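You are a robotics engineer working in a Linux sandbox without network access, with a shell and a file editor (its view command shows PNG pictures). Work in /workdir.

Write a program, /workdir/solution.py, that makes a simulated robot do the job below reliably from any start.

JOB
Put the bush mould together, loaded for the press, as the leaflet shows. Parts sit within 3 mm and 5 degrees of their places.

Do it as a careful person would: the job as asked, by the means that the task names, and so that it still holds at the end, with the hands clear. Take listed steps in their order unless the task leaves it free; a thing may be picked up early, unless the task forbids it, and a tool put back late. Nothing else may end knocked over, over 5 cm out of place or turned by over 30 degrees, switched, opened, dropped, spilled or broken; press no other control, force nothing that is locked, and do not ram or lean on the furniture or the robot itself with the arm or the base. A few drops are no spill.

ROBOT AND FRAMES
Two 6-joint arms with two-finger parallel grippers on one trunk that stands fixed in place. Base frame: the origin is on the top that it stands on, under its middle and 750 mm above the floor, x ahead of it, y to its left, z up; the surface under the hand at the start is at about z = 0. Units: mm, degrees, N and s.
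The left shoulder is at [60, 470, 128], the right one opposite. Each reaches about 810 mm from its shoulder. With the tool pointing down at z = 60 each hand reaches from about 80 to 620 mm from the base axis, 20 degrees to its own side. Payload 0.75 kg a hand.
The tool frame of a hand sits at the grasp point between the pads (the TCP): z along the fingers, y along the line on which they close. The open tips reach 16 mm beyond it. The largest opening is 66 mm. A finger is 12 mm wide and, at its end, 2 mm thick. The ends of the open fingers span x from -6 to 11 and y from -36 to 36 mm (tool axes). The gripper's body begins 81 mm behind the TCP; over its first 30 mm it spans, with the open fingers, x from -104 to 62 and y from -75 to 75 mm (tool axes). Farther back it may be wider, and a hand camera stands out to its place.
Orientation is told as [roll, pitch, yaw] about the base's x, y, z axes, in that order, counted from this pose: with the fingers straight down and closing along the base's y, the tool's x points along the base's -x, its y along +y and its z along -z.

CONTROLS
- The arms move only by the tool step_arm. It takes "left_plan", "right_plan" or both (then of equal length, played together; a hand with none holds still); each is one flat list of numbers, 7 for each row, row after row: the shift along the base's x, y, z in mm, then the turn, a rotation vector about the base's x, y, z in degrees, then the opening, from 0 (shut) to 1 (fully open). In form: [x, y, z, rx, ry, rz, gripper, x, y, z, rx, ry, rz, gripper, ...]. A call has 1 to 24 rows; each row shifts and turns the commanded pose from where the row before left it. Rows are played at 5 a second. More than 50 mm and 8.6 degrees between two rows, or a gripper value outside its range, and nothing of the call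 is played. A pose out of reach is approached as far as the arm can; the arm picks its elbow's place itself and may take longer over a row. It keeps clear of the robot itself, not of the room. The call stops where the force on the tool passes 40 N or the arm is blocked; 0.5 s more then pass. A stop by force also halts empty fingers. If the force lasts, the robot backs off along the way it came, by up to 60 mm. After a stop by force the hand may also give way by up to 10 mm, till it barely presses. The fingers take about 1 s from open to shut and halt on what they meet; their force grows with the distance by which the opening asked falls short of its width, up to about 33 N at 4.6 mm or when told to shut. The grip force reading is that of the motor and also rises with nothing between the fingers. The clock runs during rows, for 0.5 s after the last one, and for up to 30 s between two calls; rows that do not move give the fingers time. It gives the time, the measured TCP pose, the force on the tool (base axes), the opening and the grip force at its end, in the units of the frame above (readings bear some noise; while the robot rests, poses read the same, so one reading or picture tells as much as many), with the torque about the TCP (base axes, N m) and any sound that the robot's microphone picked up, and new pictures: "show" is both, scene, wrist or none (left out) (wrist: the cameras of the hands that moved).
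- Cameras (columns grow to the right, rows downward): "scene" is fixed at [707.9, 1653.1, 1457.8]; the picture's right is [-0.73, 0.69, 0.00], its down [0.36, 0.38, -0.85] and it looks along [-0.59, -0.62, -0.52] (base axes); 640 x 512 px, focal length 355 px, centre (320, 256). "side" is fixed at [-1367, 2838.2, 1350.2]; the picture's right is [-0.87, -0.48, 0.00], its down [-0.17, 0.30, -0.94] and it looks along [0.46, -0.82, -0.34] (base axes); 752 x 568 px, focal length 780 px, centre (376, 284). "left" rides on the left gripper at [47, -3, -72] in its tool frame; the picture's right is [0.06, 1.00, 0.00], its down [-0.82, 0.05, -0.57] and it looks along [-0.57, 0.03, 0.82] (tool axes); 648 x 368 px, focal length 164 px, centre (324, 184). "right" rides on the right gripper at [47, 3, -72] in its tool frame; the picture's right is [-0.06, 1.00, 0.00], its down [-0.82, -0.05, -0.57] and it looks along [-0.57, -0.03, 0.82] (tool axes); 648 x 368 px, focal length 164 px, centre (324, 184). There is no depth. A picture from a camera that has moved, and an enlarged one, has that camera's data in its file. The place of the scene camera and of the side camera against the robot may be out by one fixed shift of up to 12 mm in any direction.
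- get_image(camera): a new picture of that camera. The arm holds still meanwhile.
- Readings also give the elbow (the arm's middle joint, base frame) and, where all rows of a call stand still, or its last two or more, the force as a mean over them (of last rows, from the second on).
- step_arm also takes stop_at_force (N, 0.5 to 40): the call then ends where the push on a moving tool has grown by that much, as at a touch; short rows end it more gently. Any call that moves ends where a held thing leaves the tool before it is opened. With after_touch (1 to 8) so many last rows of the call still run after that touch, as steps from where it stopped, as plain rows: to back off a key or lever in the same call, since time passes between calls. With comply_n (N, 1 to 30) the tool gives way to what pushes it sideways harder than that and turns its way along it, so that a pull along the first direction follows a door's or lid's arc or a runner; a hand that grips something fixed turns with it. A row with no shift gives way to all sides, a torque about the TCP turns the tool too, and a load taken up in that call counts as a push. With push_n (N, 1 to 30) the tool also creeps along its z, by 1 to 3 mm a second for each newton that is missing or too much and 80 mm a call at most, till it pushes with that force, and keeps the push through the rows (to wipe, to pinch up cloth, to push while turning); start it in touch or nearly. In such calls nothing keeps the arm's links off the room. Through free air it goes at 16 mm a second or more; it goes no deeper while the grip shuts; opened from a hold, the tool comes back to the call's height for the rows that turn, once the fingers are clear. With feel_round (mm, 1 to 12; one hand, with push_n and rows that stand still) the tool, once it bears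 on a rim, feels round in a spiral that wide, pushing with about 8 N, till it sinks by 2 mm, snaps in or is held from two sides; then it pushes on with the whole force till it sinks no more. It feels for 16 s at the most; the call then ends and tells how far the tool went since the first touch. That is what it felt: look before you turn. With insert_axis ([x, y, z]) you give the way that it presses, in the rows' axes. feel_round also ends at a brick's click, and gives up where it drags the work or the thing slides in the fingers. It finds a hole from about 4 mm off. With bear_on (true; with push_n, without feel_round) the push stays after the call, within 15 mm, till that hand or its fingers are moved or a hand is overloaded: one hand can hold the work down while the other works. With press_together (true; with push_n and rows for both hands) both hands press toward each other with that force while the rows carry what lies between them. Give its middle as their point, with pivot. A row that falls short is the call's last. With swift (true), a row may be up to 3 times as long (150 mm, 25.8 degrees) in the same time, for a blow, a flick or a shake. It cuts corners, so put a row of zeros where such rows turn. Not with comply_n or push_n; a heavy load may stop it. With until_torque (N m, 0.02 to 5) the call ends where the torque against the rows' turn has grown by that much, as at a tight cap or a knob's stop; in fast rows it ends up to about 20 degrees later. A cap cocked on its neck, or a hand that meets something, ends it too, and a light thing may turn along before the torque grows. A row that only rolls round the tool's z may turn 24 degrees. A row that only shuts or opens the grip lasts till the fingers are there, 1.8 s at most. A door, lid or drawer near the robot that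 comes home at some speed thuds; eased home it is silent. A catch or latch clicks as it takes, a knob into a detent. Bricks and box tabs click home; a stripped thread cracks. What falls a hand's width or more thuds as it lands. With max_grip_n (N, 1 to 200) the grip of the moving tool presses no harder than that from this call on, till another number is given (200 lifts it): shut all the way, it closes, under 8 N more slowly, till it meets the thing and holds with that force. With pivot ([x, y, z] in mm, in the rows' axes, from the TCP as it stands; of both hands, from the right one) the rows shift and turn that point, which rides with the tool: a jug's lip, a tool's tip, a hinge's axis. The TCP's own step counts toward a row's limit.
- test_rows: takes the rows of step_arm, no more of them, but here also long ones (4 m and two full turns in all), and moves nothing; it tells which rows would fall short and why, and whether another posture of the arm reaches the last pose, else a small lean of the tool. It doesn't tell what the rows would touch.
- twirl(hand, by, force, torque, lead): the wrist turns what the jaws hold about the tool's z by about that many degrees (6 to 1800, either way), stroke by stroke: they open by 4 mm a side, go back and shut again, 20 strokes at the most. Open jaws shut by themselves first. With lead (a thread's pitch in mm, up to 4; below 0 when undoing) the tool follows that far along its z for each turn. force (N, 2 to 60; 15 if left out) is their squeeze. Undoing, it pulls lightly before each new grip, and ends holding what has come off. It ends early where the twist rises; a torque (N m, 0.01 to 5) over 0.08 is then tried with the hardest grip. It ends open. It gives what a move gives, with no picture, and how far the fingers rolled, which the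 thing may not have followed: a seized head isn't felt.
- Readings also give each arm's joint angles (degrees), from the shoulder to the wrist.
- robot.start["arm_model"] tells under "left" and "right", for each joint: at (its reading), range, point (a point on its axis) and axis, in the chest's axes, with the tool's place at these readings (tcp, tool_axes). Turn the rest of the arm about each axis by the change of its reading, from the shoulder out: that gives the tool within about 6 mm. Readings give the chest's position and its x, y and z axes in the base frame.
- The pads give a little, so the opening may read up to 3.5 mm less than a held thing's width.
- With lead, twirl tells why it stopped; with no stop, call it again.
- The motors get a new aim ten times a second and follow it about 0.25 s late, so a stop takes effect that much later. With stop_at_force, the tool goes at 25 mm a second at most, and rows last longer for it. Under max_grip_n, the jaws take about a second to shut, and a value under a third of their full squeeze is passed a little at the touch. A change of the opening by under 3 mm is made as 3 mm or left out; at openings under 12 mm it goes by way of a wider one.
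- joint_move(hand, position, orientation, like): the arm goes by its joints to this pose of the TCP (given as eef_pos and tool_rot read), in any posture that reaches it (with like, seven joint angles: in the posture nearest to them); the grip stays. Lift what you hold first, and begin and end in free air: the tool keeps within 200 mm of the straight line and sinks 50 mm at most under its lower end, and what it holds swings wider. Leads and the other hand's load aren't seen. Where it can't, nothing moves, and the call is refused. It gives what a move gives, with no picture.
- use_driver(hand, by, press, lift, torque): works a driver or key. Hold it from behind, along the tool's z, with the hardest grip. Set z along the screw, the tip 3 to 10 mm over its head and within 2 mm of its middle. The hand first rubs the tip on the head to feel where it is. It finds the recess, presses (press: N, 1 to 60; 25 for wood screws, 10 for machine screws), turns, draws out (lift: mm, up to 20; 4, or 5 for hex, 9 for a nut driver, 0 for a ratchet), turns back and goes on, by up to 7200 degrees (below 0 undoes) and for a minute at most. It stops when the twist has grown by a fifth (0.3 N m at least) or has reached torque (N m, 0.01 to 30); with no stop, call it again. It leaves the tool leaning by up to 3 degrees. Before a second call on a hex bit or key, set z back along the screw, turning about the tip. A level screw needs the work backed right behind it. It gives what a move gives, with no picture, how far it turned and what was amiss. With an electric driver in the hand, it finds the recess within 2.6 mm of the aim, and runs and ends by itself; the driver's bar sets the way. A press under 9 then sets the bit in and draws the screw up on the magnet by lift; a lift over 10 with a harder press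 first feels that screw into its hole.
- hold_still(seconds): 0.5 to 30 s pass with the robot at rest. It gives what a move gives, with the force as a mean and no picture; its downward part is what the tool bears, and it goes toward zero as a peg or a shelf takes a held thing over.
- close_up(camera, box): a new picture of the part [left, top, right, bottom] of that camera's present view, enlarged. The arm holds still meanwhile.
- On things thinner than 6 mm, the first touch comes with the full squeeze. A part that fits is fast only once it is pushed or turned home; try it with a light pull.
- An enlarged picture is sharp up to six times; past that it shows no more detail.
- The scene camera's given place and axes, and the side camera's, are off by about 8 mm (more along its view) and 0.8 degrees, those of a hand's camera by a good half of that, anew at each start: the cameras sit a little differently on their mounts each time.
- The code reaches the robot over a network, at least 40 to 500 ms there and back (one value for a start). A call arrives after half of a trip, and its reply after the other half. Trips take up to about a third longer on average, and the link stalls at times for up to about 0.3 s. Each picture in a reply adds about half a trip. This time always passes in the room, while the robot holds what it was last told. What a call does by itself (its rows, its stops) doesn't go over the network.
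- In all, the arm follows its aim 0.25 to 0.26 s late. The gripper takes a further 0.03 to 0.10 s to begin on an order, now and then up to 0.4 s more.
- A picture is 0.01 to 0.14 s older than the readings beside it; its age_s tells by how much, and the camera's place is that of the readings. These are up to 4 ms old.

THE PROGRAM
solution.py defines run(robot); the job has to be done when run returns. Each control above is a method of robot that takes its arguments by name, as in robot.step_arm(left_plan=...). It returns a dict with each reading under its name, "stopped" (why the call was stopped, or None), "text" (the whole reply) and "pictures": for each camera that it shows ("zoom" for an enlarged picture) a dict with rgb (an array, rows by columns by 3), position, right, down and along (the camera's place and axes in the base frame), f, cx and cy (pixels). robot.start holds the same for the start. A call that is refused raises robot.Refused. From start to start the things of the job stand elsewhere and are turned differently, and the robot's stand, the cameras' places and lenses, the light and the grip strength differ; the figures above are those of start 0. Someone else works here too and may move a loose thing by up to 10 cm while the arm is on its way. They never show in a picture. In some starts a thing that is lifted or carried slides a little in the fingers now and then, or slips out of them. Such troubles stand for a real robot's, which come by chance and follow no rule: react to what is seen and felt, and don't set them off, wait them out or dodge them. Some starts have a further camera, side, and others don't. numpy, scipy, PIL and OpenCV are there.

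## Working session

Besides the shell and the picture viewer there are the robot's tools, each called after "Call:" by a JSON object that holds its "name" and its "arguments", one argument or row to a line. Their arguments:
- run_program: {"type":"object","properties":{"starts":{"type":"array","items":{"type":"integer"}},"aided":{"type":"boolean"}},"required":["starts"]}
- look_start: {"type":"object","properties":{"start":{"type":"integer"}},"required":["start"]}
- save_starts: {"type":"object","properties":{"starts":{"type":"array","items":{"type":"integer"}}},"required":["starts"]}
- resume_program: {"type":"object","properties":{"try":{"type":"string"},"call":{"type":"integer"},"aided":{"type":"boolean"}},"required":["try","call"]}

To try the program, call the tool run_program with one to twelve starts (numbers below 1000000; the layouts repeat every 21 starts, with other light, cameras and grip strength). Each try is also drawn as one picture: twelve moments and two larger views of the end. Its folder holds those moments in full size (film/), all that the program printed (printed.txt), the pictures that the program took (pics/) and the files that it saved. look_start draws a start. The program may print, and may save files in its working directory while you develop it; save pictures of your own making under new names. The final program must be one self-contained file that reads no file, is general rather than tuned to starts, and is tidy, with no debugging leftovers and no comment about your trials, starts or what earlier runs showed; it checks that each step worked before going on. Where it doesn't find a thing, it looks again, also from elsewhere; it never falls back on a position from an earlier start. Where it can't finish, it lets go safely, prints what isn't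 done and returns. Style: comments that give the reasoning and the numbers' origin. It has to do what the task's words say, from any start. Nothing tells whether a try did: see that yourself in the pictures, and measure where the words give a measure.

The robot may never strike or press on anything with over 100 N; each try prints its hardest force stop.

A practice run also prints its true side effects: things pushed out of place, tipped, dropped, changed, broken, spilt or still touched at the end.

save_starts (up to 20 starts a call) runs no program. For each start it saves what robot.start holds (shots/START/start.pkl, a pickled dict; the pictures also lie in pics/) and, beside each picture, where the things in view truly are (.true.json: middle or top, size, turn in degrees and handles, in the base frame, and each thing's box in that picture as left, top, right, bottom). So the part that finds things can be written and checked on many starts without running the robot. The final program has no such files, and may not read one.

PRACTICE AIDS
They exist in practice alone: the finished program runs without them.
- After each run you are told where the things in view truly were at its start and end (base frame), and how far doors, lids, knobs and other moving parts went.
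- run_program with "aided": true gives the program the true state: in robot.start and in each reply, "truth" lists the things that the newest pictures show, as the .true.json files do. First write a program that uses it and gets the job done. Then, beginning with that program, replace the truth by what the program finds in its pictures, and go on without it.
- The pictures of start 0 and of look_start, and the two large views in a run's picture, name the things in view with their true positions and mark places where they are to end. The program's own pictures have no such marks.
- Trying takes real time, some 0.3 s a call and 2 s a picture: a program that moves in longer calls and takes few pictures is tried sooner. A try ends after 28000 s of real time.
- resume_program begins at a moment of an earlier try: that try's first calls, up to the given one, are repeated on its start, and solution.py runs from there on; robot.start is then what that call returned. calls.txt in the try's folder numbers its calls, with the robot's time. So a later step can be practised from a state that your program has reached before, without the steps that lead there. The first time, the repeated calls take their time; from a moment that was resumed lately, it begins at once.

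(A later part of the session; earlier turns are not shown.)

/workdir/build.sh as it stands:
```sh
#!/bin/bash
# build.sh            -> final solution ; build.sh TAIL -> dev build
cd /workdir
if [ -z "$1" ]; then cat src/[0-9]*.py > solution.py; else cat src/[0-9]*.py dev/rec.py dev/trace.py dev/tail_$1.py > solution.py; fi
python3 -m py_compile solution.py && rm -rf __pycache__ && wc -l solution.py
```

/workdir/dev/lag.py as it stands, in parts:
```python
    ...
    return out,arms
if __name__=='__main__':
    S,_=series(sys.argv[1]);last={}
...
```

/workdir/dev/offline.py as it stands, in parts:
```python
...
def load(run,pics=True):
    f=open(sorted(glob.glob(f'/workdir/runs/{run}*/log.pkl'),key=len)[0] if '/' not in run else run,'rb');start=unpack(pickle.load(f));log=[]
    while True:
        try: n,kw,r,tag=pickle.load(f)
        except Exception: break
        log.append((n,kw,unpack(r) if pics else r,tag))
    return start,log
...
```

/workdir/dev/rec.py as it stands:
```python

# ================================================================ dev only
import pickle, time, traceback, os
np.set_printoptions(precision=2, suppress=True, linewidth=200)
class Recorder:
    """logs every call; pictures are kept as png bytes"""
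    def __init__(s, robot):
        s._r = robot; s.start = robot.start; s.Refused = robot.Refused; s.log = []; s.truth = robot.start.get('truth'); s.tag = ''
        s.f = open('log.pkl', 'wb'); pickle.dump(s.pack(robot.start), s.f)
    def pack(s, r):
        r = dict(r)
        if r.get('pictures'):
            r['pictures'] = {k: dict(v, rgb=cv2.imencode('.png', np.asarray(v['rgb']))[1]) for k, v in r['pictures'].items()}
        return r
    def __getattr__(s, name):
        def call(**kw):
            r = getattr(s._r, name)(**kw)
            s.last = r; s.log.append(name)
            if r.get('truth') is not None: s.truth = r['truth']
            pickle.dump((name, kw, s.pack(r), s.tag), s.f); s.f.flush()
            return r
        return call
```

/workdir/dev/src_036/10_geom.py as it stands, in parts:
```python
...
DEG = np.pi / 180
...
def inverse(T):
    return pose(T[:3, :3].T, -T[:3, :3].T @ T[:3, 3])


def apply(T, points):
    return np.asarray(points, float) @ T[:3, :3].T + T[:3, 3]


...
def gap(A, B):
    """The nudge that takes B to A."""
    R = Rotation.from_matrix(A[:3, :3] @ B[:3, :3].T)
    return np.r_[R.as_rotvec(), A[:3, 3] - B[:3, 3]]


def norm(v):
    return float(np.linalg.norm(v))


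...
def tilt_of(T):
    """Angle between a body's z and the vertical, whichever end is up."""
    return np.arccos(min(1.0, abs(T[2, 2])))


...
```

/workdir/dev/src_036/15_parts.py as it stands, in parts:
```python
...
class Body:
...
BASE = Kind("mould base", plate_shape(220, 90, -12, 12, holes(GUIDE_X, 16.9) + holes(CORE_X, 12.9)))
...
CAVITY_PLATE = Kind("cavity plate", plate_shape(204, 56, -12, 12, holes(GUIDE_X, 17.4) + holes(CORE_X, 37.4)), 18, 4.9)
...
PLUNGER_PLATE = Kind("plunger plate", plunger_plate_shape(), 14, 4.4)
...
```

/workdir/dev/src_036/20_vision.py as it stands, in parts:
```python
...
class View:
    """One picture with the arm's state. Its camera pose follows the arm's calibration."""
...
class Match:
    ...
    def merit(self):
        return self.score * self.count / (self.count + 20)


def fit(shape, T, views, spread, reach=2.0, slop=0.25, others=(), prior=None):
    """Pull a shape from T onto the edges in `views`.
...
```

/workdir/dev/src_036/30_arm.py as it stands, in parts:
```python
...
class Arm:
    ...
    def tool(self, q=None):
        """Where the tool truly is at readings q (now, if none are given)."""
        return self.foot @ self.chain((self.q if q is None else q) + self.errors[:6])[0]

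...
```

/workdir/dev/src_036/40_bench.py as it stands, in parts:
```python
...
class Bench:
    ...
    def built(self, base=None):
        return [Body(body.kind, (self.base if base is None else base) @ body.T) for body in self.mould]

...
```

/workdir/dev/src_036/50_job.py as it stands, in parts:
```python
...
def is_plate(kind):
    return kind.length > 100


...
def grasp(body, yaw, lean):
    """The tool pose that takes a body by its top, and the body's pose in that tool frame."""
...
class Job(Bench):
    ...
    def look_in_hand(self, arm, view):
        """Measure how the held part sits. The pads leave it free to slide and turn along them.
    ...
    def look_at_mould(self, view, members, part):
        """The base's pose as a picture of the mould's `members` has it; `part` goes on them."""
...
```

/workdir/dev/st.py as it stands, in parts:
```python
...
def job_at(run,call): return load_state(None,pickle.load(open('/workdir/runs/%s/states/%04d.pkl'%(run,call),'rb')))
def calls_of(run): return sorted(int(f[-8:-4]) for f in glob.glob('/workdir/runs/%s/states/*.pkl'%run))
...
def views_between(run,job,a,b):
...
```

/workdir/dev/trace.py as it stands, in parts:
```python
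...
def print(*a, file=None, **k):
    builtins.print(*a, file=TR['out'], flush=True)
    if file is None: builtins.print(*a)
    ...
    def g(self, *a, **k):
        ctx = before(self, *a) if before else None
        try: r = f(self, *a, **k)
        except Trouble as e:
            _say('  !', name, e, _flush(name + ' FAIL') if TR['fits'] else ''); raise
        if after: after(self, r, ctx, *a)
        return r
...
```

View /tmp/v.png

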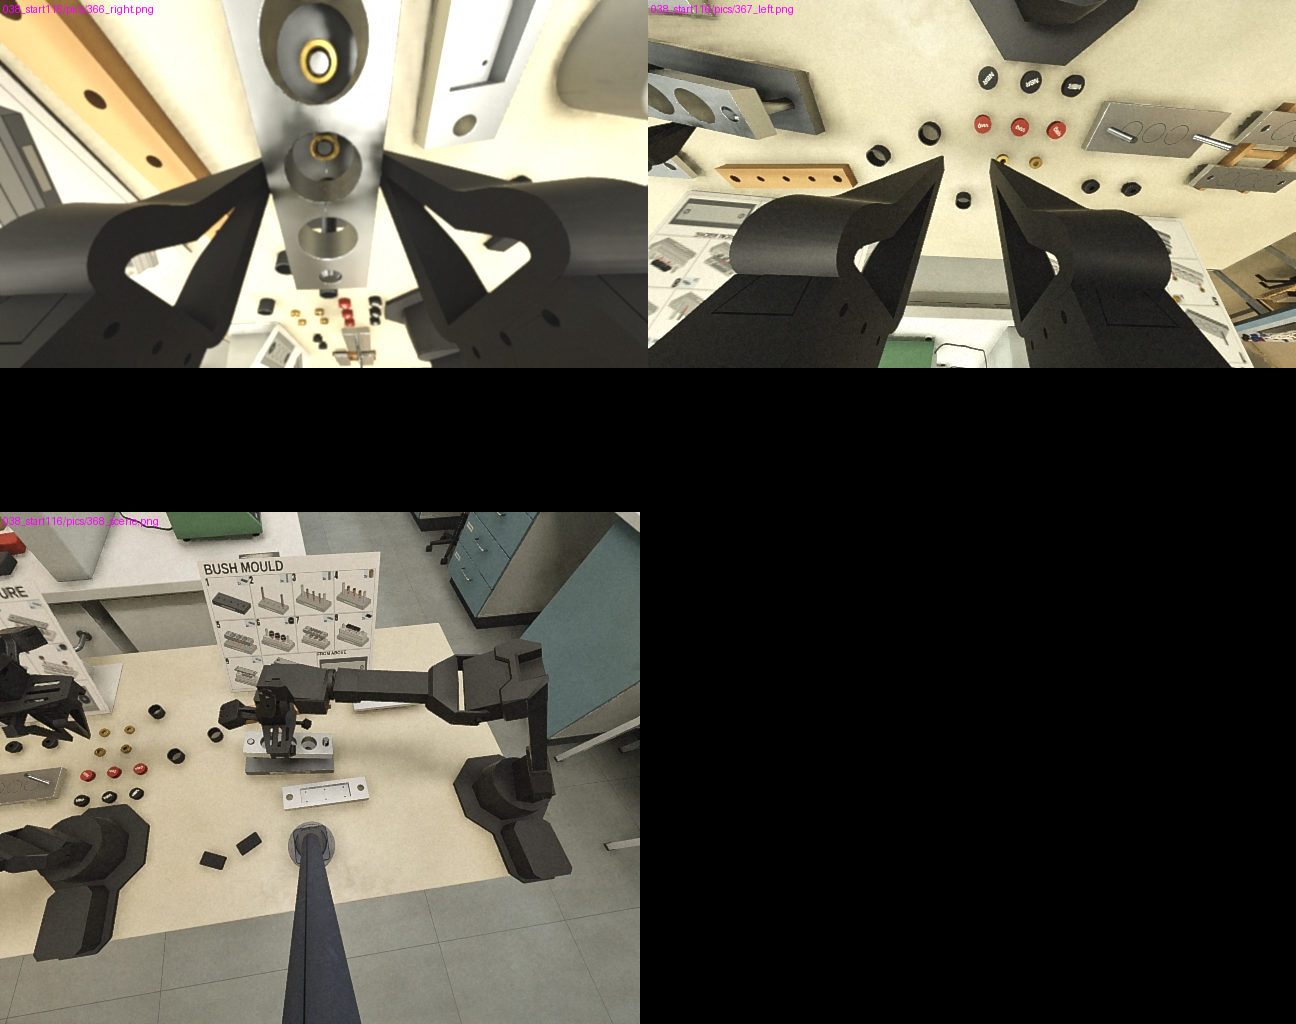

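```bash
cd /workdir; cat > dev/probe.py <<'E'
def run(robot):
    s = robot.start
    print({k[6:]: v for k, v in s.items() if k in ('right_eef_pos', 'right_tool_rot', 'right_contact_force', 'right_wrist_torque', 'right_joint angles')})
    r = robot.get_image(camera='right')
    t = r.get('truth'); t = t['things'] if isinstance(t, dict) else t
    for x in t:
        if x['name'] in ('cavity plate', 'guide pin'): print(x['name'], x['centre'], x['tilt'], x['foot_top_z'])
E
cp dev/probe.py solution.py
```

```text
(no output)
```

Call:
{"name": "resume_program", "arguments": {
  "try": "036_start116",
  "call": 304,
  "aided": true
}}

```text
start 116: the program ran to its end; ended at 519 s after 1 calls; force stops 0; side effects: bm cavity is still touched; picture: runs/039_start116/film.png
truly, at the start (base frame, mm): mould base middle [230.0, 26.0, 12.0], turned -97.0 degrees; guide pin middle [379.0, 126.0, 50.0], turned -86.0 degrees; guide pin middle [395.0, -82.0, 50.0], turned -86.0 degrees; core pin middle [155.0, 216.0, 20.0], turned 63.0 degrees; inner tube middle [143.0, 113.0, 12.0], turned -164.0 degrees; outer shell middle [273.0, 317.0, 12.0], turned 161.0 degrees; core pin middle [311.0, 13.0, 20.0], turned 118.0 degrees; inner tube middle [207.0, 182.0, 12.0], turned 165.0 degrees; outer shell middle [422.0, 383.0, 12.0], turned 50.0 degrees; core pin middle [541.0, -277.0, 20.0], turned 75.0 degrees; inner tube middle [401.0, 229.0, 12.0], turned 86.0 degrees; outer shell middle [323.0, 219.0, 12.0], turned 54.0 degrees; cavity plate middle [172.0, -283.0, 12.0], turned 162.0 degrees; pot plate middle [119.0, -48.0, 10.0], turned -90.0 degrees; rubber charge middle [28.0, 139.0, 6.0], turned 118.0 degrees; rubber charge middle [3.0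, 218.0, 6.0], turned -112.0 degrees
truly, at the end (base frame, mm): mould base middle [230.0, 26.0, 12.0], turned -97.0 degrees; guide pin middle [240.0, 111.0, 51.0], turned -102.0 degrees; guide pin middle [220.0, -60.0, 51.0], turned -65.0 degrees; core pin middle [224.0, -20.0, 27.0], turned 27.0 degrees; inner tube middle [235.0, 73.0, 36.0], turned -170.0 degrees; outer shell middle [273.0, 317.0, 12.0], turned 161.0 degrees; core pin middle [230.0, 26.0, 27.0], turned 110.0 degrees; inner tube middle [225.0, -21.0, 36.0], turned 128.0 degrees; outer shell middle [422.0, 383.0, 12.0], turned 50.0 degrees; core pin middle [235.0, 73.0, 27.0], turned -11.0 degrees; inner tube middle [229.0, 26.0, 36.0], turned 48.0 degrees; outer shell middle [323.0, 219.0, 12.0], turned 54.0 degrees; cavity plate middle [229.0, 27.0, 110.0], turned -97.0 degrees; pot plate middle [119.0, -48.0, 10.0], turned -90.0 degrees; rubber charge middle [28.0, 139.0, 6.0], turned 118.0 degrees; rubber charge middle [3.0, 218.0, 6.0], turned -112.0 degrees
{'eef_pos': [221.9, 38.7, 120.4], 'tool_rot': [0.6, -2.6, 81.1], 'contact_force': [2.4, 4.9, -3.3], 'wrist_torque': [-0.09, 0.17, 0.05], 'joint angles': [72.0, 36.3, 0.0, 56.5, 1.0, 84.8, -9.3]}
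guide pin [240.0, 111.0, 51.0] 0 [7.0, 94.0]
guide pin [220.0, -60.0, 51.0] 0 [7.0, 94.0]
cavity plate [229.0, 27.0, 110.0] 1 [97.0, 123.0]
```

Call:
{"name": "resume_program", "arguments": {
  "try": "036_start116",
  "call": 311,
  "aided": true
}}

```text
start 116: the program ran to its end; ended at 528 s after 1 calls; force stops 0; side effects: bm cavity is still touched; picture: runs/040_start116/film.png
truly, at the start (base frame, mm): mould base middle [230.0, 26.0, 12.0], turned -97.0 degrees; guide pin middle [379.0, 126.0, 50.0], turned -86.0 degrees; guide pin middle [395.0, -82.0, 50.0], turned -86.0 degrees; core pin middle [155.0, 216.0, 20.0], turned 63.0 degrees; inner tube middle [143.0, 113.0, 12.0], turned -164.0 degrees; outer shell middle [273.0, 317.0, 12.0], turned 161.0 degrees; core pin middle [311.0, 13.0, 20.0], turned 118.0 degrees; inner tube middle [207.0, 182.0, 12.0], turned 165.0 degrees; outer shell middle [422.0, 383.0, 12.0], turned 50.0 degrees; core pin middle [541.0, -277.0, 20.0], turned 75.0 degrees; inner tube middle [401.0, 229.0, 12.0], turned 86.0 degrees; outer shell middle [323.0, 219.0, 12.0], turned 54.0 degrees; cavity plate middle [172.0, -283.0, 12.0], turned 162.0 degrees; pot plate middle [119.0, -48.0, 10.0], turned -90.0 degrees; rubber charge middle [28.0, 139.0, 6.0], turned 118.0 degrees; rubber charge middle [3.0, 218.0, 6.0], turned -112.0 degrees
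truly, at the end (base frame, mm): mould base middle [230.0, 26.0, 12.0], turned -97.0 degrees; guide pin middle [240.0, 111.0, 51.0], turned -102.0 degrees; guide pin middle [220.0, -60.0, 51.0], turned -65.0 degrees; core pin middle [224.0, -20.0, 27.0], turned 27.0 degrees; inner tube middle [235.0, 73.0, 36.0], turned -170.0 degrees; outer shell middle [273.0, 317.0, 12.0], turned 161.0 degrees; inner tube middle [225.0, -21.0, 36.0], turned 128.0 degrees; outer shell middle [422.0, 383.0, 12.0], turned 50.0 degrees; core pin middle [235.0, 73.0, 27.0], turned -11.0 degrees; inner tube middle [229.0, 26.0, 36.0], turned 48.0 degrees; outer shell middle [323.0, 219.0, 12.0], turned 54.0 degrees; cavity plate middle [229.0, 27.0, 106.0], turned -96.0 degrees; pot plate middle [119.0, -48.0, 10.0], turned -90.0 degrees; rubber charge middle [28.0, 139.0, 6.0], turned 118.0 degrees; rubber charge middle [3.0, 218.0, 6.0], turned -112.0 degrees; plunger plate middle [372.0, -266.0, 11.0], turned -91.0 degrees
{'eef_pos': [221.9, 38.4, 116.3], 'tool_rot': [0.4, -2.5, 81.4], 'contact_force': [2.4, 5.0, -3.4], 'wrist_torque': [-0.12, 0.07, 0.04], 'joint angles': [72.0, 36.4, 0.0, 57.1, 0.8, 84.2, -9.4]}
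guide pin [240.0, 111.0, 51.0] 0 [7.0, 94.0]
guide pin [220.0, -60.0, 51.0] 0 [7.0, 94.0]
cavity plate [229.0, 27.0, 106.0] 1 [93.0, 118.0]
```

Call:
{"name": "resume_program", "arguments": {
  "try": "036_start116",
  "call": 317,
  "aided": true
}}

```text
start 116: the program ran to its end; ended at 535 s after 1 calls; force stops 0; side effects: bm cavity is still touched; bm cavity does not stay where it was left; picture: runs/041_start116/film.png
truly, at the start (base frame, mm): mould base middle [230.0, 26.0, 12.0], turned -97.0 degrees; guide pin middle [379.0, 126.0, 50.0], turned -86.0 degrees; guide pin middle [395.0, -82.0, 50.0], turned -86.0 degrees; core pin middle [155.0, 216.0, 20.0], turned 63.0 degrees; inner tube middle [143.0, 113.0, 12.0], turned -164.0 degrees; outer shell middle [273.0, 317.0, 12.0], turned 161.0 degrees; core pin middle [311.0, 13.0, 20.0], turned 118.0 degrees; inner tube middle [207.0, 182.0, 12.0], turned 165.0 degrees; outer shell middle [422.0, 383.0, 12.0], turned 50.0 degrees; core pin middle [541.0, -277.0, 20.0], turned 75.0 degrees; inner tube middle [401.0, 229.0, 12.0], turned 86.0 degrees; outer shell middle [323.0, 219.0, 12.0], turned 54.0 degrees; cavity plate middle [172.0, -283.0, 12.0], turned 162.0 degrees; pot plate middle [119.0, -48.0, 10.0], turned -90.0 degrees; rubber charge middle [28.0, 139.0, 6.0], turned 118.0 degrees; rubber charge middle [3.0, 218.0, 6.0], turned -112.0 degrees
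truly, at the end (base frame, mm): mould base middle [230.0, 26.0, 12.0], turned -97.0 degrees; guide pin middle [240.0, 111.0, 51.0], turned -103.0 degrees; guide pin middle [220.0, -60.0, 51.0], turned -64.0 degrees; core pin middle [224.0, -20.0, 27.0], turned 27.0 degrees; inner tube middle [235.0, 73.0, 36.0], turned -170.0 degrees; outer shell middle [273.0, 317.0, 12.0], turned 161.0 degrees; core pin middle [230.0, 26.0, 27.0], turned 110.0 degrees; inner tube middle [225.0, -21.0, 36.0], turned 128.0 degrees; outer shell middle [422.0, 383.0, 12.0], turned 50.0 degrees; core pin middle [235.0, 73.0, 27.0], turned -11.0 degrees; inner tube middle [229.0, 26.0, 36.0], turned 48.0 degrees; outer shell middle [323.0, 219.0, 12.0], turned 54.0 degrees; cavity plate middle [230.0, 25.0, 77.0], turned -96.0 degrees; pot plate middle [119.0, -48.0, 10.0], turned -90.0 degrees; rubber charge middle [28.0, 139.0, 6.0], turned 118.0 degrees; rubber charge middle [3.0, 218.0, 6.0], turned -112.0 degrees
{'eef_pos': [223.1, 36.9, 88.0], 'tool_rot': [0.9, -2.9, 81.2], 'contact_force': [0.3, -2.9, 8.0], 'wrist_torque': [-0.11, 0.13, 0.08], 'joint angles': [71.6, 36.6, 0.0, 62.3, 1.4, 78.4, -9.8]}
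guide pin [240.0, 111.0, 51.0] 1 [7.0, 94.0]
guide pin [220.0, -60.0, 51.0] 1 [7.0, 94.0]
cavity plate [230.0, 25.0, 77.0] 4 [59.0, 96.0]
```

```bash
cd /workdir; ./build.sh
```

```text
1858 solution.py
```

```bash
cd /workdir; cat dev/picview.py dev/st.py; ls runs | tail -60 | tr '\n' ' '; echo; for f in runs/0[12]*/trace.txt; do awk -v f=$f '/PLAN/{k=$0; sub(/.*PLAN /,"",k); k=substr(k,1,7)} /lower:/{l=$0; sub(/.*lower: /,"",l); sub(/ F .*/,"",l)} /SITS (plunger)/{s=$0; sub(/.*plate /,"",s); print substr(f,6,14), l, " | ", s}' $f; done | tail -45
```

```text
# a View from a saved picture and its json (camera as read, not calibrated)
from offline import *
import json
class _Arm:
    opening=66.;q=np.zeros(6)
    def tool(s,q=None): return s.T
def picview(path,opening=66.):
    j=json.load(open(path[:-4]+'.json'));j['rgb']=cv2.imread(path)[...,::-1].copy()
    u,_,v=np.linalg.svd(np.array([j[k] for k in('right','down','along')]).T);cam=pose(u@v,j['position'])
    u,_,v=np.linalg.svd(np.array([(0,1,0),(-.82,0,-.57),(-.57,0,.82)]).T)
    a=_Arm();a.mount=pose(u@v,(47,0,-72));a.T=cam@inverse(a.mount);a.opening=opening
    return View(a,j)
# offline access to a run's saved states and views
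from offline import *
exec(open('/workdir/dev/trace.py').read()[open('/workdir/dev/trace.py').read().index('KINDS = '):].split('def _save')[0])
def job_at(run,call): return load_state(None,pickle.load(open('/workdir/runs/%s/states/%04d.pkl'%(run,call),'rb')))
def calls_of(run): return sorted(int(f[-8:-4]) for f in glob.glob('/workdir/runs/%s/states/*.pkl'%run))
_logs={}
def views_between(run,job,a,b):
    if run not in _logs: _logs[run]=load(run,False)[1]
    arms={x.name:x for x in job.arms};V=[]
    for i,(n,kw,r,tag) in enumerate(_logs[run][:b]):
        if 'left_eef_pos' in r:
            for x in job.arms:
                if x.name+'_plan' in kw or kw.get('hand')==x.name: x.read(r)
        elif n in('close_up','get_image') and i+1>=a:
            v=View(arms[kw['camera']],list(unpack(dict(r))['pictures'].values())[0]);v.call=i+1;v.truth=r.get('truth');V.append(v)
    return V
025_start22 025_start23 025_start24 025_start25 025_start26 025_start27 025_start28 025_start29 025_start30 025_start31 025_start32 026_start31 027_start33 027_start34 027_start35 027_start36 027_start37 027_start38 027_start39 027_start40 027_start46 027_start49 027_start52 027_start61 028_start105 028_start106 028_start107 028_start108 028_start109 028_start110 028_start111 028_start112 028_start113 028_start114 028_start115 028_start20 029_start113 030_start113 031_start113 032_start18 033_start18 034_start18 035_start16 036_start116 036_start117 036_start118 036_start119 036_start120 036_start121 036_start122 036_start123 036_start124 036_start125 036_start134 036_start147 037_start116 038_start116 039_start116 040_start116 041_start116 
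024_start4/tra True [0.  0.  0.1] deg [-0.3  0.5  0.6] mm  |  [-0.5 -0.   0.1] deg [-0.3  0.8 -0.2] mm home 0.84 raised 0.85
025_start21/tr True [ 0.1 -0.1 -0.1] deg [-0.1  0.4  1.1] mm  |  [-0.   0.1  0.2] deg [ 0.1 -0.5 -0.1] mm home 0.84 raised 0.85
025_start22/tr True [-0.  -0.2 -0. ] deg [-1.8  0.6  0.9] mm  |  [-0.  -0.3 -0.1] deg [ 0.1 -0.4  0. ] mm home 0.84 raised 0.85
025_start23/tr True [-0.1 -0.   0.2] deg [-0.5 -0.1  1. ] mm  |  [-0.  -0.1 -0. ] deg [ 0.1 -0.3  0.1] mm home 0.81 raised 0.84
025_start24/tr True [ 0.2 -0.1 -0.1] deg [-1.   0.9  1. ] mm  |  [-0.5  0.1  0.1] deg [ 0.2  0.3 -0.2] mm home 0.86 raised 0.86
025_start25/tr True [ 0.1  0.1 -0. ] deg [-1.7  0.5  0.7] mm  |  [-0.2 -0.2 -0. ] deg [ 0.2 -0.4  0.1] mm home 0.85 raised 0.86
025_start26/tr True [-0.  0. -0.] deg [-0.5  0.2 -0.6] mm  |  [-0.4 -0.1  0.1] deg [ 0.2 -0.  -0.2] mm home 0.86 raised 0.86
025_start27/tr True [ 0.1 -0.   0.2] deg [-0.8  0.9  1.1] mm  |  [-0.7  0.2  0.2] deg [-0.4  0.5 -0.1] mm home 0.82 raised 0.83
025_start28/tr True [ 0.1 -0.1  0.2] deg [-0.2  0.2  0.6] mm  |  [-0.6 -0.2  0.5] deg [-0.3  0.1 -0.6] mm home 0.85 raised 0.86
025_start29/tr True [-0.1  0.   0.1] deg [-0.2  1.6 -0.3] mm  |  [-0.2  0.1  0. ] deg [-0.2 -0.1 -0.1] mm home 0.85 raised 0.85
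025_start30/tr True [ 0.1  0.  -0.2] deg [-1.2  0.7 -0.3] mm  |  [-0.3 -0.1 -0.1] deg [-0.3 -0.3 -0.4] mm home 0.86 raised 0.87
025_start32/tr True [ 0.1 -0.2 -0.1] deg [ 0.1  0.5 -1.4] mm  |  [-0.3  0.   0.1] deg [ 0.3 -0.3 -0.3] mm home 0.86 raised 0.86
026_start31/tr True [ 0.3 -0.2 -0.1] deg [-1.2  0.7  0.8] mm  |  [-0.6  0.1  0.1] deg [-0.  -0.2 -0.1] mm home 0.81 raised 0.83
027_start33/tr True [-0.  -0.2  0. ] deg [-0.1  0.5  1.6] mm  |  [-0.2  0.3 -0.2] deg [0.3 0.9 0.3] mm home 0.85 raised 0.85
027_start34/tr True [ 0.  -0.   0.2] deg [-1.3  0.5 -0.5] mm  |  [-0.8  0.1  0.2] deg [ 0.2 -0.2 -0.2] mm home 0.81 raised 0.83
027_start35/tr True [ 0.1 -0.3 -0.2] deg [0.  0.8 1.7] mm  |  [-0.5 -0.1  0.1] deg [ 0.4  0.2 -0.4] mm home 0.83 raised 0.85
027_start36/tr True [ 0.1 -0.1 -0.2] deg [0.1 1.5 0.5] mm  |  [-0.4  0.   0.1] deg [-0.2  0.4 -0.2] mm home 0.85 raised 0.86
027_start37/tr True [-0.1  0.2  0.1] deg [-0.8  0.8 -0.2] mm  |  [-0.5 -0.3  0.3] deg [ 0.   0.1 -0.2] mm home 0.84 raised 0.85
027_start38/tr True [-0.2 -0.3 -0. ] deg [0.5 0.  0.7] mm  |  [-0.1 -0.2  0. ] deg [ 0.3 -0.1 -0.1] mm home 0.85 raised 0.85
027_start39/tr True [ 0.2 -0.1 -0.1] deg [-0.4  1.6  0.6] mm  |  [-0.3  0.   0.1] deg [-0.1  0.   0. ] mm home 0.84 raised 0.85
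027_start40/tr True [ 0.  -0.3  0.3] deg [0.  1.  0.2] mm  |  [-0.3  0.   0.3] deg [ 0.   0.2 -0.2] mm home 0.87 raised 0.87
027_start46/tr True [ 0.  -0.2  0.1] deg [-0.2 -0.2  0.2] mm  |  [-0.2 -0.2  0. ] deg [ 0.3 -0.2 -0.3] mm home 0.86 raised 0.86
027_start49/tr True [-0.2  0.1  0.1] deg [-1.5  0.7  1.1] mm  |  [-0.5 -0.2  0.2] deg [ 0.2 -0.4 -0.2] mm home 0.84 raised 0.86
027_start52/tr True [0.4 0.  0.1] deg [-0.5  0.9  1.1] mm  |  [-0.3  0.1  0. ] deg [ 0.2  0.3 -0. ] mm home 0.82 raised 0.82
027_start61/tr True [ 0.1 -0.   0.1] deg [-0.2  0.8 -0. ] mm  |  [-0.7  0.   0.1] deg [ 0.4  0.6 -0.2] mm home 0.86 raised 0.87
```

```bash
cd /workdir; cat dev/offline.py; cat > dev/plun.py <<'E'
from st import *
import sys
from multiprocessing import Pool
def one(run):
    try:
        cs=calls_of(run); job=job_at(run,cs[-1])
        if job.to_do[0].kind is not PLUNGER_PLATE: return run+' -'
        V=views_between(run,job,cs[-1],99999)
        out=run
        pl=job.to_do[0]; members=list(job.mould)
        for v,final in ((V[-2],0),(V[-1],1)):
            part=Body(PLUNGER_PLATE, job.base@pl.T) if final else Body(PLUNGER_PLATE, v.tool@grasp(Body(PLUNGER_PLATE,np.eye(4)),0,0)[1].T)
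            B=job.look_at_mould(v,members,part)
            bodies=job.built(B)+[part]
            sp=np.r_[[0.3*DEG]*3,2,2,0.5]
            m=fit(BASE.shape,B,[v],sp,2,0.25,bodies[1:])
            out+=' | base-asm %s %.2f/%d'%((m.T-B)[:3,3].round(1),m.merit(),m.count)
            if final:
                for b in bodies[1:]:
                    if is_plate(b.kind):
                        T0=B@pl.T if b is part else b.T
                        k=fit(b.shape,T0,[v],sp,2,0.25,[o for o in bodies if o is not b])
                        d=(inverse(m.T)@k.T)[:2,3]
                        out+=' %s %s'%(b.kind.name[:3],(m.T[:2,:2]@d).round(1))
                out+=' = %.1f'%norm(d)
        return out
    except Exception as e: return run+' '+repr(e)
if __name__=='__main__':
    with Pool(4) as p:
        for r in p.imap(one,sys.argv[1:]): print(r)
E
nproc; cd dev; python3 plun.py $(cd ../runs; ls -d 025_* 026_* 027_*)
```

```text
# load the sources as one module for offline work
import glob,pickle,sys,time,os
_src=''.join(open(f).read() for f in sorted(glob.glob('/workdir/src/[0-8]*.py')))
exec(compile(_src,'/workdir/dev/_all.py','exec'))
open('/workdir/dev/_all.py','w').write(_src)
np.set_printoptions(precision=2,suppress=True,linewidth=200)
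class FakeRobot:
    def __init__(s,start): s.start=start
def tile(ims,cols):
    ims=list(ims)
    while len(ims)%cols: ims.append(np.zeros_like(ims[0]))
    return np.vstack([np.hstack(ims[i:i+cols]) for i in range(0,len(ims),cols)])
def show(ims,cols=3,name='/tmp/v.png'): cv2.imwrite(name,tile(ims,cols)[...,::-1])
def draw(view,shape,T,others=(),im=None,col=None):
    im=view.rgb.copy() if im is None else im
    P,uv,n=view.samples(shape,T,others)
    if len(P)==0: return im
    off,st=view.edge_peaks(uv,n,3);w=(st*np.exp(-.5*off**2)).max(1)
    for p,k in zip(uv,w):
        if 0<=p[0]<647 and 0<=p[1]<367: cv2.circle(im,(int(round(p[0])),int(round(p[1]))),1,col or ((0,255,0) if k>.4 else (255,0,0)),-1)
    return im
def label(im,t): cv2.putText(im,t,(4,16),0,.5,(255,0,255),1,cv2.LINE_AA);return im
def unpack(r):
    if r.get('pictures'):
        r['pictures']={k:dict(v,rgb=cv2.imdecode(v['rgb'],1)) for k,v in r['pictures'].items()}
    return r
def load(run,pics=True):
    f=open(sorted(glob.glob(f'/workdir/runs/{run}*/log.pkl'),key=len)[0] if '/' not in run else run,'rb');start=unpack(pickle.load(f));log=[]
    while True:
        try: n,kw,r,tag=pickle.load(f)
        except Exception: break
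        log.append((n,kw,unpack(r) if pics else r,tag))
    return start,log
class Replay:
    class Refused(Exception): pass
    def __init__(s,run): s.start,s.log=load(run);s.i=0
    def __getattr__(s,name):
        def call(**kw):
            n,k,r,tag=s.log[s.i]
            if n!=name: raise RuntimeError(f'replay diverged at {s.i}: {name} vs {n}')
            s.i+=1;s.last=r;return r
        return call
def views_of(run,errors=None):
    """all views of a log: list of (index, tag, view); arms calibrated from the untagged pictures"""
    start,log=load(run);rb=FakeRobot(start);arms={n:Arm(rb,n) for n in('left','right')};V=[]
    for i,(n,kw,r,tag) in enumerate(log):
        if 'left_eef_pos' in r:
            for a in arms.values():
                if a.name+'_plan' in kw or kw.get('hand')==a.name: a.read(r)
        elif n in('close_up','get_image'):
            v=View(arms[kw['camera']],list(r['pictures'].values())[0]);v.truth=r.get('truth');V.append((i,tag,v))
    cache=f'/workdir/dev/cal_{run}.pkl'
    if not os.path.exists(cache):
        B=None;S=[];F=[]
        for i,tag,v in V:
            if tag: break
            v.update()
            if v.f<170: 
                m=best(fit(BASE.shape,T,[v],ROUGH,6) for T in candidates(BASE.shape,BASE.rest,np.pi,[v],*BENCH,4));guess=m.T
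                if B is None and m.merit()>.55: B=flat(*m.T[:2,3],12,yaw_of(m.T))
                continue
            if v.free.mean()<.75 and abs(v.centre[0]-324)<30 and v.centre[1]>100 and v.centre[1]<270:
                sh=fingertips_shape(v.opening)
                m=best(fit(sh,v.tool@pose(p=d),[v],np.r_[[0.5*DEG]*3,5,5,5],3,.2,None,v.tool) for d in itertools.product((-4,0,4),(-4,0,4),(-4,4)))
                if m.score>.72: F.append(sighting(v,m));continue
            m=best(fit(BASE.shape,T,[v],ROUGH,k) for T in candidates(BASE.shape,BASE.rest,np.pi,[v],B[:2,3]-30,B[:2,3]+30,2)+[B] for k in(2,5))
            if m.merit()>.6:
                m.T=m.T if m.T[:3,0]@B[:3,0]>0 else m.T@flat(0,0,0,np.pi)
                S.append(sighting(v,m));B=calibrate(list(arms.values()),S,F,B)
        B=calibrate(list(arms.values()),S,F,B);print(run,len(S),len(F))
        pickle.dump((B,[a.errors for a in arms.values()]),open(cache,'wb'))
    B,E=pickle.load(open(cache,'rb'))
    for a,e in zip(arms.values(),E): a.set_errors(e)
    for _,_,v in V: v.update()
    return start,log,arms,B,V
2
025_start21 | base-asm [-3.7 -0.6 -0.1] 0.55/50 | base-asm [ 0.1 -0.6  0.1] 0.57/135 cav [1.  0.7] pot [0.1 1. ] plu [-0.2  0.6] = 0.6
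025_start22 | base-asm [0. 0. 0.] 0.00/0 | base-asm [0.1 0.5 0. ] 0.58/131 cav [ 2.4 -0.2] pot [ 0.  -0.5] plu [-0.2 -0.6] = 0.6
025_start23 | base-asm [0. 0. 0.] 0.00/0 | base-asm [0.  0.1 0.1] 0.55/133 cav [ 2.2 -0.3] pot [ 0.1 -0.2] plu [-0.2 -0.1] = 0.2
025_start24 | base-asm [-0.   0.1  0. ] 0.04/1 | base-asm [0.2 0.1 0.2] 0.62/134 cav [1.9 0.3] pot [ 1.4 -0.3] plu [ 0.6 -0.1] = 0.6
025_start25 | base-asm [-0.9 -0.1 -0. ] 0.38/44 | base-asm [0.2 0.6 0.2] 0.66/131 cav [ 2.  -0.1] pot [-0.2 -0.7] plu [-0.4 -0.7] = 0.8
025_start26 | base-asm [-2.6 -0.4 -0.1] 0.64/49 | base-asm [0.1 0.3 0. ] 0.64/135 cav [-0.2  0.5] pot [-0.  -0.4] plu [ 0.2 -0.5] = 0.6
025_start27 | base-asm [-0.8  0.1 -0. ] 0.67/44 | base-asm [ 0.2 -0.   0.2] 0.63/136 cav [ 1.8 -0.4] pot [-0.4 -0.1] plu [0.7 0.4] = 0.8
025_start28 | base-asm [0. 0. 0.] 0.00/0 | base-asm [ 0.4  1.7 -0.2] 0.54/132 cav [-0.3  0.2] pot [-0.  -1.3] plu [-0.  -1.4] = 1.4
025_start29 | base-asm [-2.5  0.  -0.1] 0.58/46 | base-asm [ 0.  -1.3  0.1] 0.61/136 cav [-0.2  1.1] pot [0.5 1.2] plu [0.2 1.6] = 1.6
025_start30 | base-asm [-1.  -0.1 -0. ] 0.60/47 | base-asm [-0.   1.1 -0.1] 0.62/129 cav [ 2.4 -0.2] pot [ 0.1 -0.9] plu [ 0.1 -0.8] = 0.8
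025_start31 -
025_start32 | base-asm [0. 0. 0.] 0.00/0 | base-asm [0.2 0.3 0. ] 0.60/131 cav [-0.1  0.1] pot [ 0.3 -0.3] plu [-0.  -0.5] = 0.5
026_start31 | base-asm [-0.7  0.1 -0. ] 0.51/43 | base-asm [0.7 1.8 0.2] 0.57/129 cav [-0.4 -0.5] pot [-0.5 -1.3] plu [-0.5 -1.6] = 1.7
027_start33 | base-asm [-0.3  0.  -0. ] 0.62/99 | base-asm [-0.2 -1.8  0.5] 0.55/134 cav [0.3 0.9] pot [1.1 1.2] plu [1.7 1.7] = 2.4
027_start34 | base-asm [ 3.1 -0.2  0.1] 0.66/44 | base-asm [0.3 1.  0.2] 0.68/130 cav [ 1.6 -0.5] pot [ 0.4 -1.1] plu [-0.3 -1.1] = 1.1
027_start35 | base-asm [0. 0. 0.] 0.00/0 | base-asm [ 0.2  0.4 -0. ] 0.59/134 cav [-0.   0.5] pot [-0.2 -0.6] plu [ 0.5 -0.8] = 0.9
027_start36 | base-asm [-0.   0.1  0. ] 0.05/1 | base-asm [0.2 0.1 0.1] 0.59/135 cav [2.3 0.1] pot [-0.  -0.2] plu [0.7 0.3] = 0.7
027_start37 | base-asm [0. 0. 0.] 0.00/0 | base-asm [0.2 0.3 0.1] 0.64/136 cav [1.8 0.4] pot [-0.2 -0.3] plu [ 0.2 -0.2] = 0.3
027_start38 | base-asm [-2.   0.1 -0. ] 0.71/51 | base-asm [ 0.1  0.4 -0. ] 0.53/136 cav [0.3 0.4] pot [ 0.  -0.6] plu [ 0.  -0.8] = 0.8
027_start39 | base-asm [-1.3 -0.1 -0. ] 0.32/46 | base-asm [0.  0.1 0.1] 0.57/133 cav [ 2.5 -0.2] pot [ 0.1 -0.5] plu [0.3 0.1] = 0.3
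027_start40 | base-asm [1.  0.7 0.1] 0.63/46 | base-asm [0.  0.1 0. ] 0.59/135 cav [2.6 0.3] pot [ 0.2 -0.1] plu [ 0.7 -0.1] = 0.7
027_start46 | base-asm [0. 0. 0.] 0.00/0 | base-asm [0.1 0.1 0.1] 0.63/134 cav [-0.1  0.1] pot [-0.1 -0. ] plu [ 0.  -0.3] = 0.3
027_start49 | base-asm [-0.7  0.  -0. ] 0.70/49 | base-asm [0.4 0.8 0. ] 0.59/130 cav [-0.3  0.1] pot [-0.4 -0.8] plu [-0.5 -1. ] = 1.2
027_start52 | base-asm [ 0.6 -0.1  0. ] 0.70/48 | base-asm [0.2 0.3 0. ] 0.47/134 cav [0.2 0. ] pot [ 0.1 -0.5] plu [ 0.6 -0.6] = 0.9
027_start61 | base-asm [-0.   0.1  0. ] 0.05/1 | base-asm [0.3 0.3 0.1] 0.66/135 cav [-0.4  0.3] pot [-0.3 -0.3] plu [ 0.8 -0.6] = 1.0
```

```bash
cd /workdir/dev; cat > tilt.py <<'E'
from st import *
import json
job=job_at('037_start116',312); arm=job.arms[1]
Q={'039':[72.0,36.3,56.5,1.0,84.8,-9.3],'040':[72.0,36.4,57.1,0.8,84.2,-9.4],'041':[71.6,36.6,62.3,1.4,78.4,-9.8],'038':[71.7,36.7,62.9,1.3,78.0,-9.6]}
held0=grasp(Body(CAVITY_PLATE,np.eye(4)),0,0)[1].T
for run,q in Q.items():
    f=sorted(glob.glob('/workdir/runs/%s_start116/pics/*right.png'%run))[-1]
    j=json.load(open(f[:-4]+'.json'));j['rgb']=cv2.imread(f)[...,::-1].copy()
    arm.q=np.array(q)*DEG;arm.opening=55.8;v=View(arm,j)
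    if run=='039': arm.held=Body(CAVITY_PLATE,held0)
    start=arm.held.T
    job.look_in_hand(arm,v); g=gap(arm.held.T,held0); P=v.tool@arm.held.T
    m=fit(CAVITY_PLATE.shape,P,[v],np.r_[[.7*DEG]*3,1,1,1],1,.2)
    print(run,'in hand',(g[:3]/DEG).round(1),g[3:].round(1),'centre',P[:3,3].round(1),'ends',apply(P,[(86,0,0),(-86,0,0)])[:,2].round(1),'tilt %.1f merit %.2f'%(tilt_of(P)/DEG,m.merit()))
    if run=='039': first=arm.held.T
    else: arm.held.T=first
E
python3 tilt.py
```

```text
039 in hand [ 0.2 -0.3 -0.1] [ 0.8 -0.1  0.1] centre [227.9  24.2 109.3] ends [109.3 109.3] tilt 1.2 merit 0.72
040 in hand [ 0.4 -0.4 -0.1] [ 0.8 -0.1  0.2] centre [228.5  23.8 105.2] ends [105.1 105.3] tilt 1.6 merit 0.73
041 in hand [ 0.1 -3.2 -0. ] [ 1.  -0.1  0.2] centre [229.6  22.2  76.3] ends [81.2 71.4] tilt 3.3 merit 0.79
038 in hand [-0.2 -5.8 -0. ] [ 1.3 -0.1  0. ] centre [228.6  20.8  72.4] ends [80.8 64.1] tilt 5.6 merit 0.78
```

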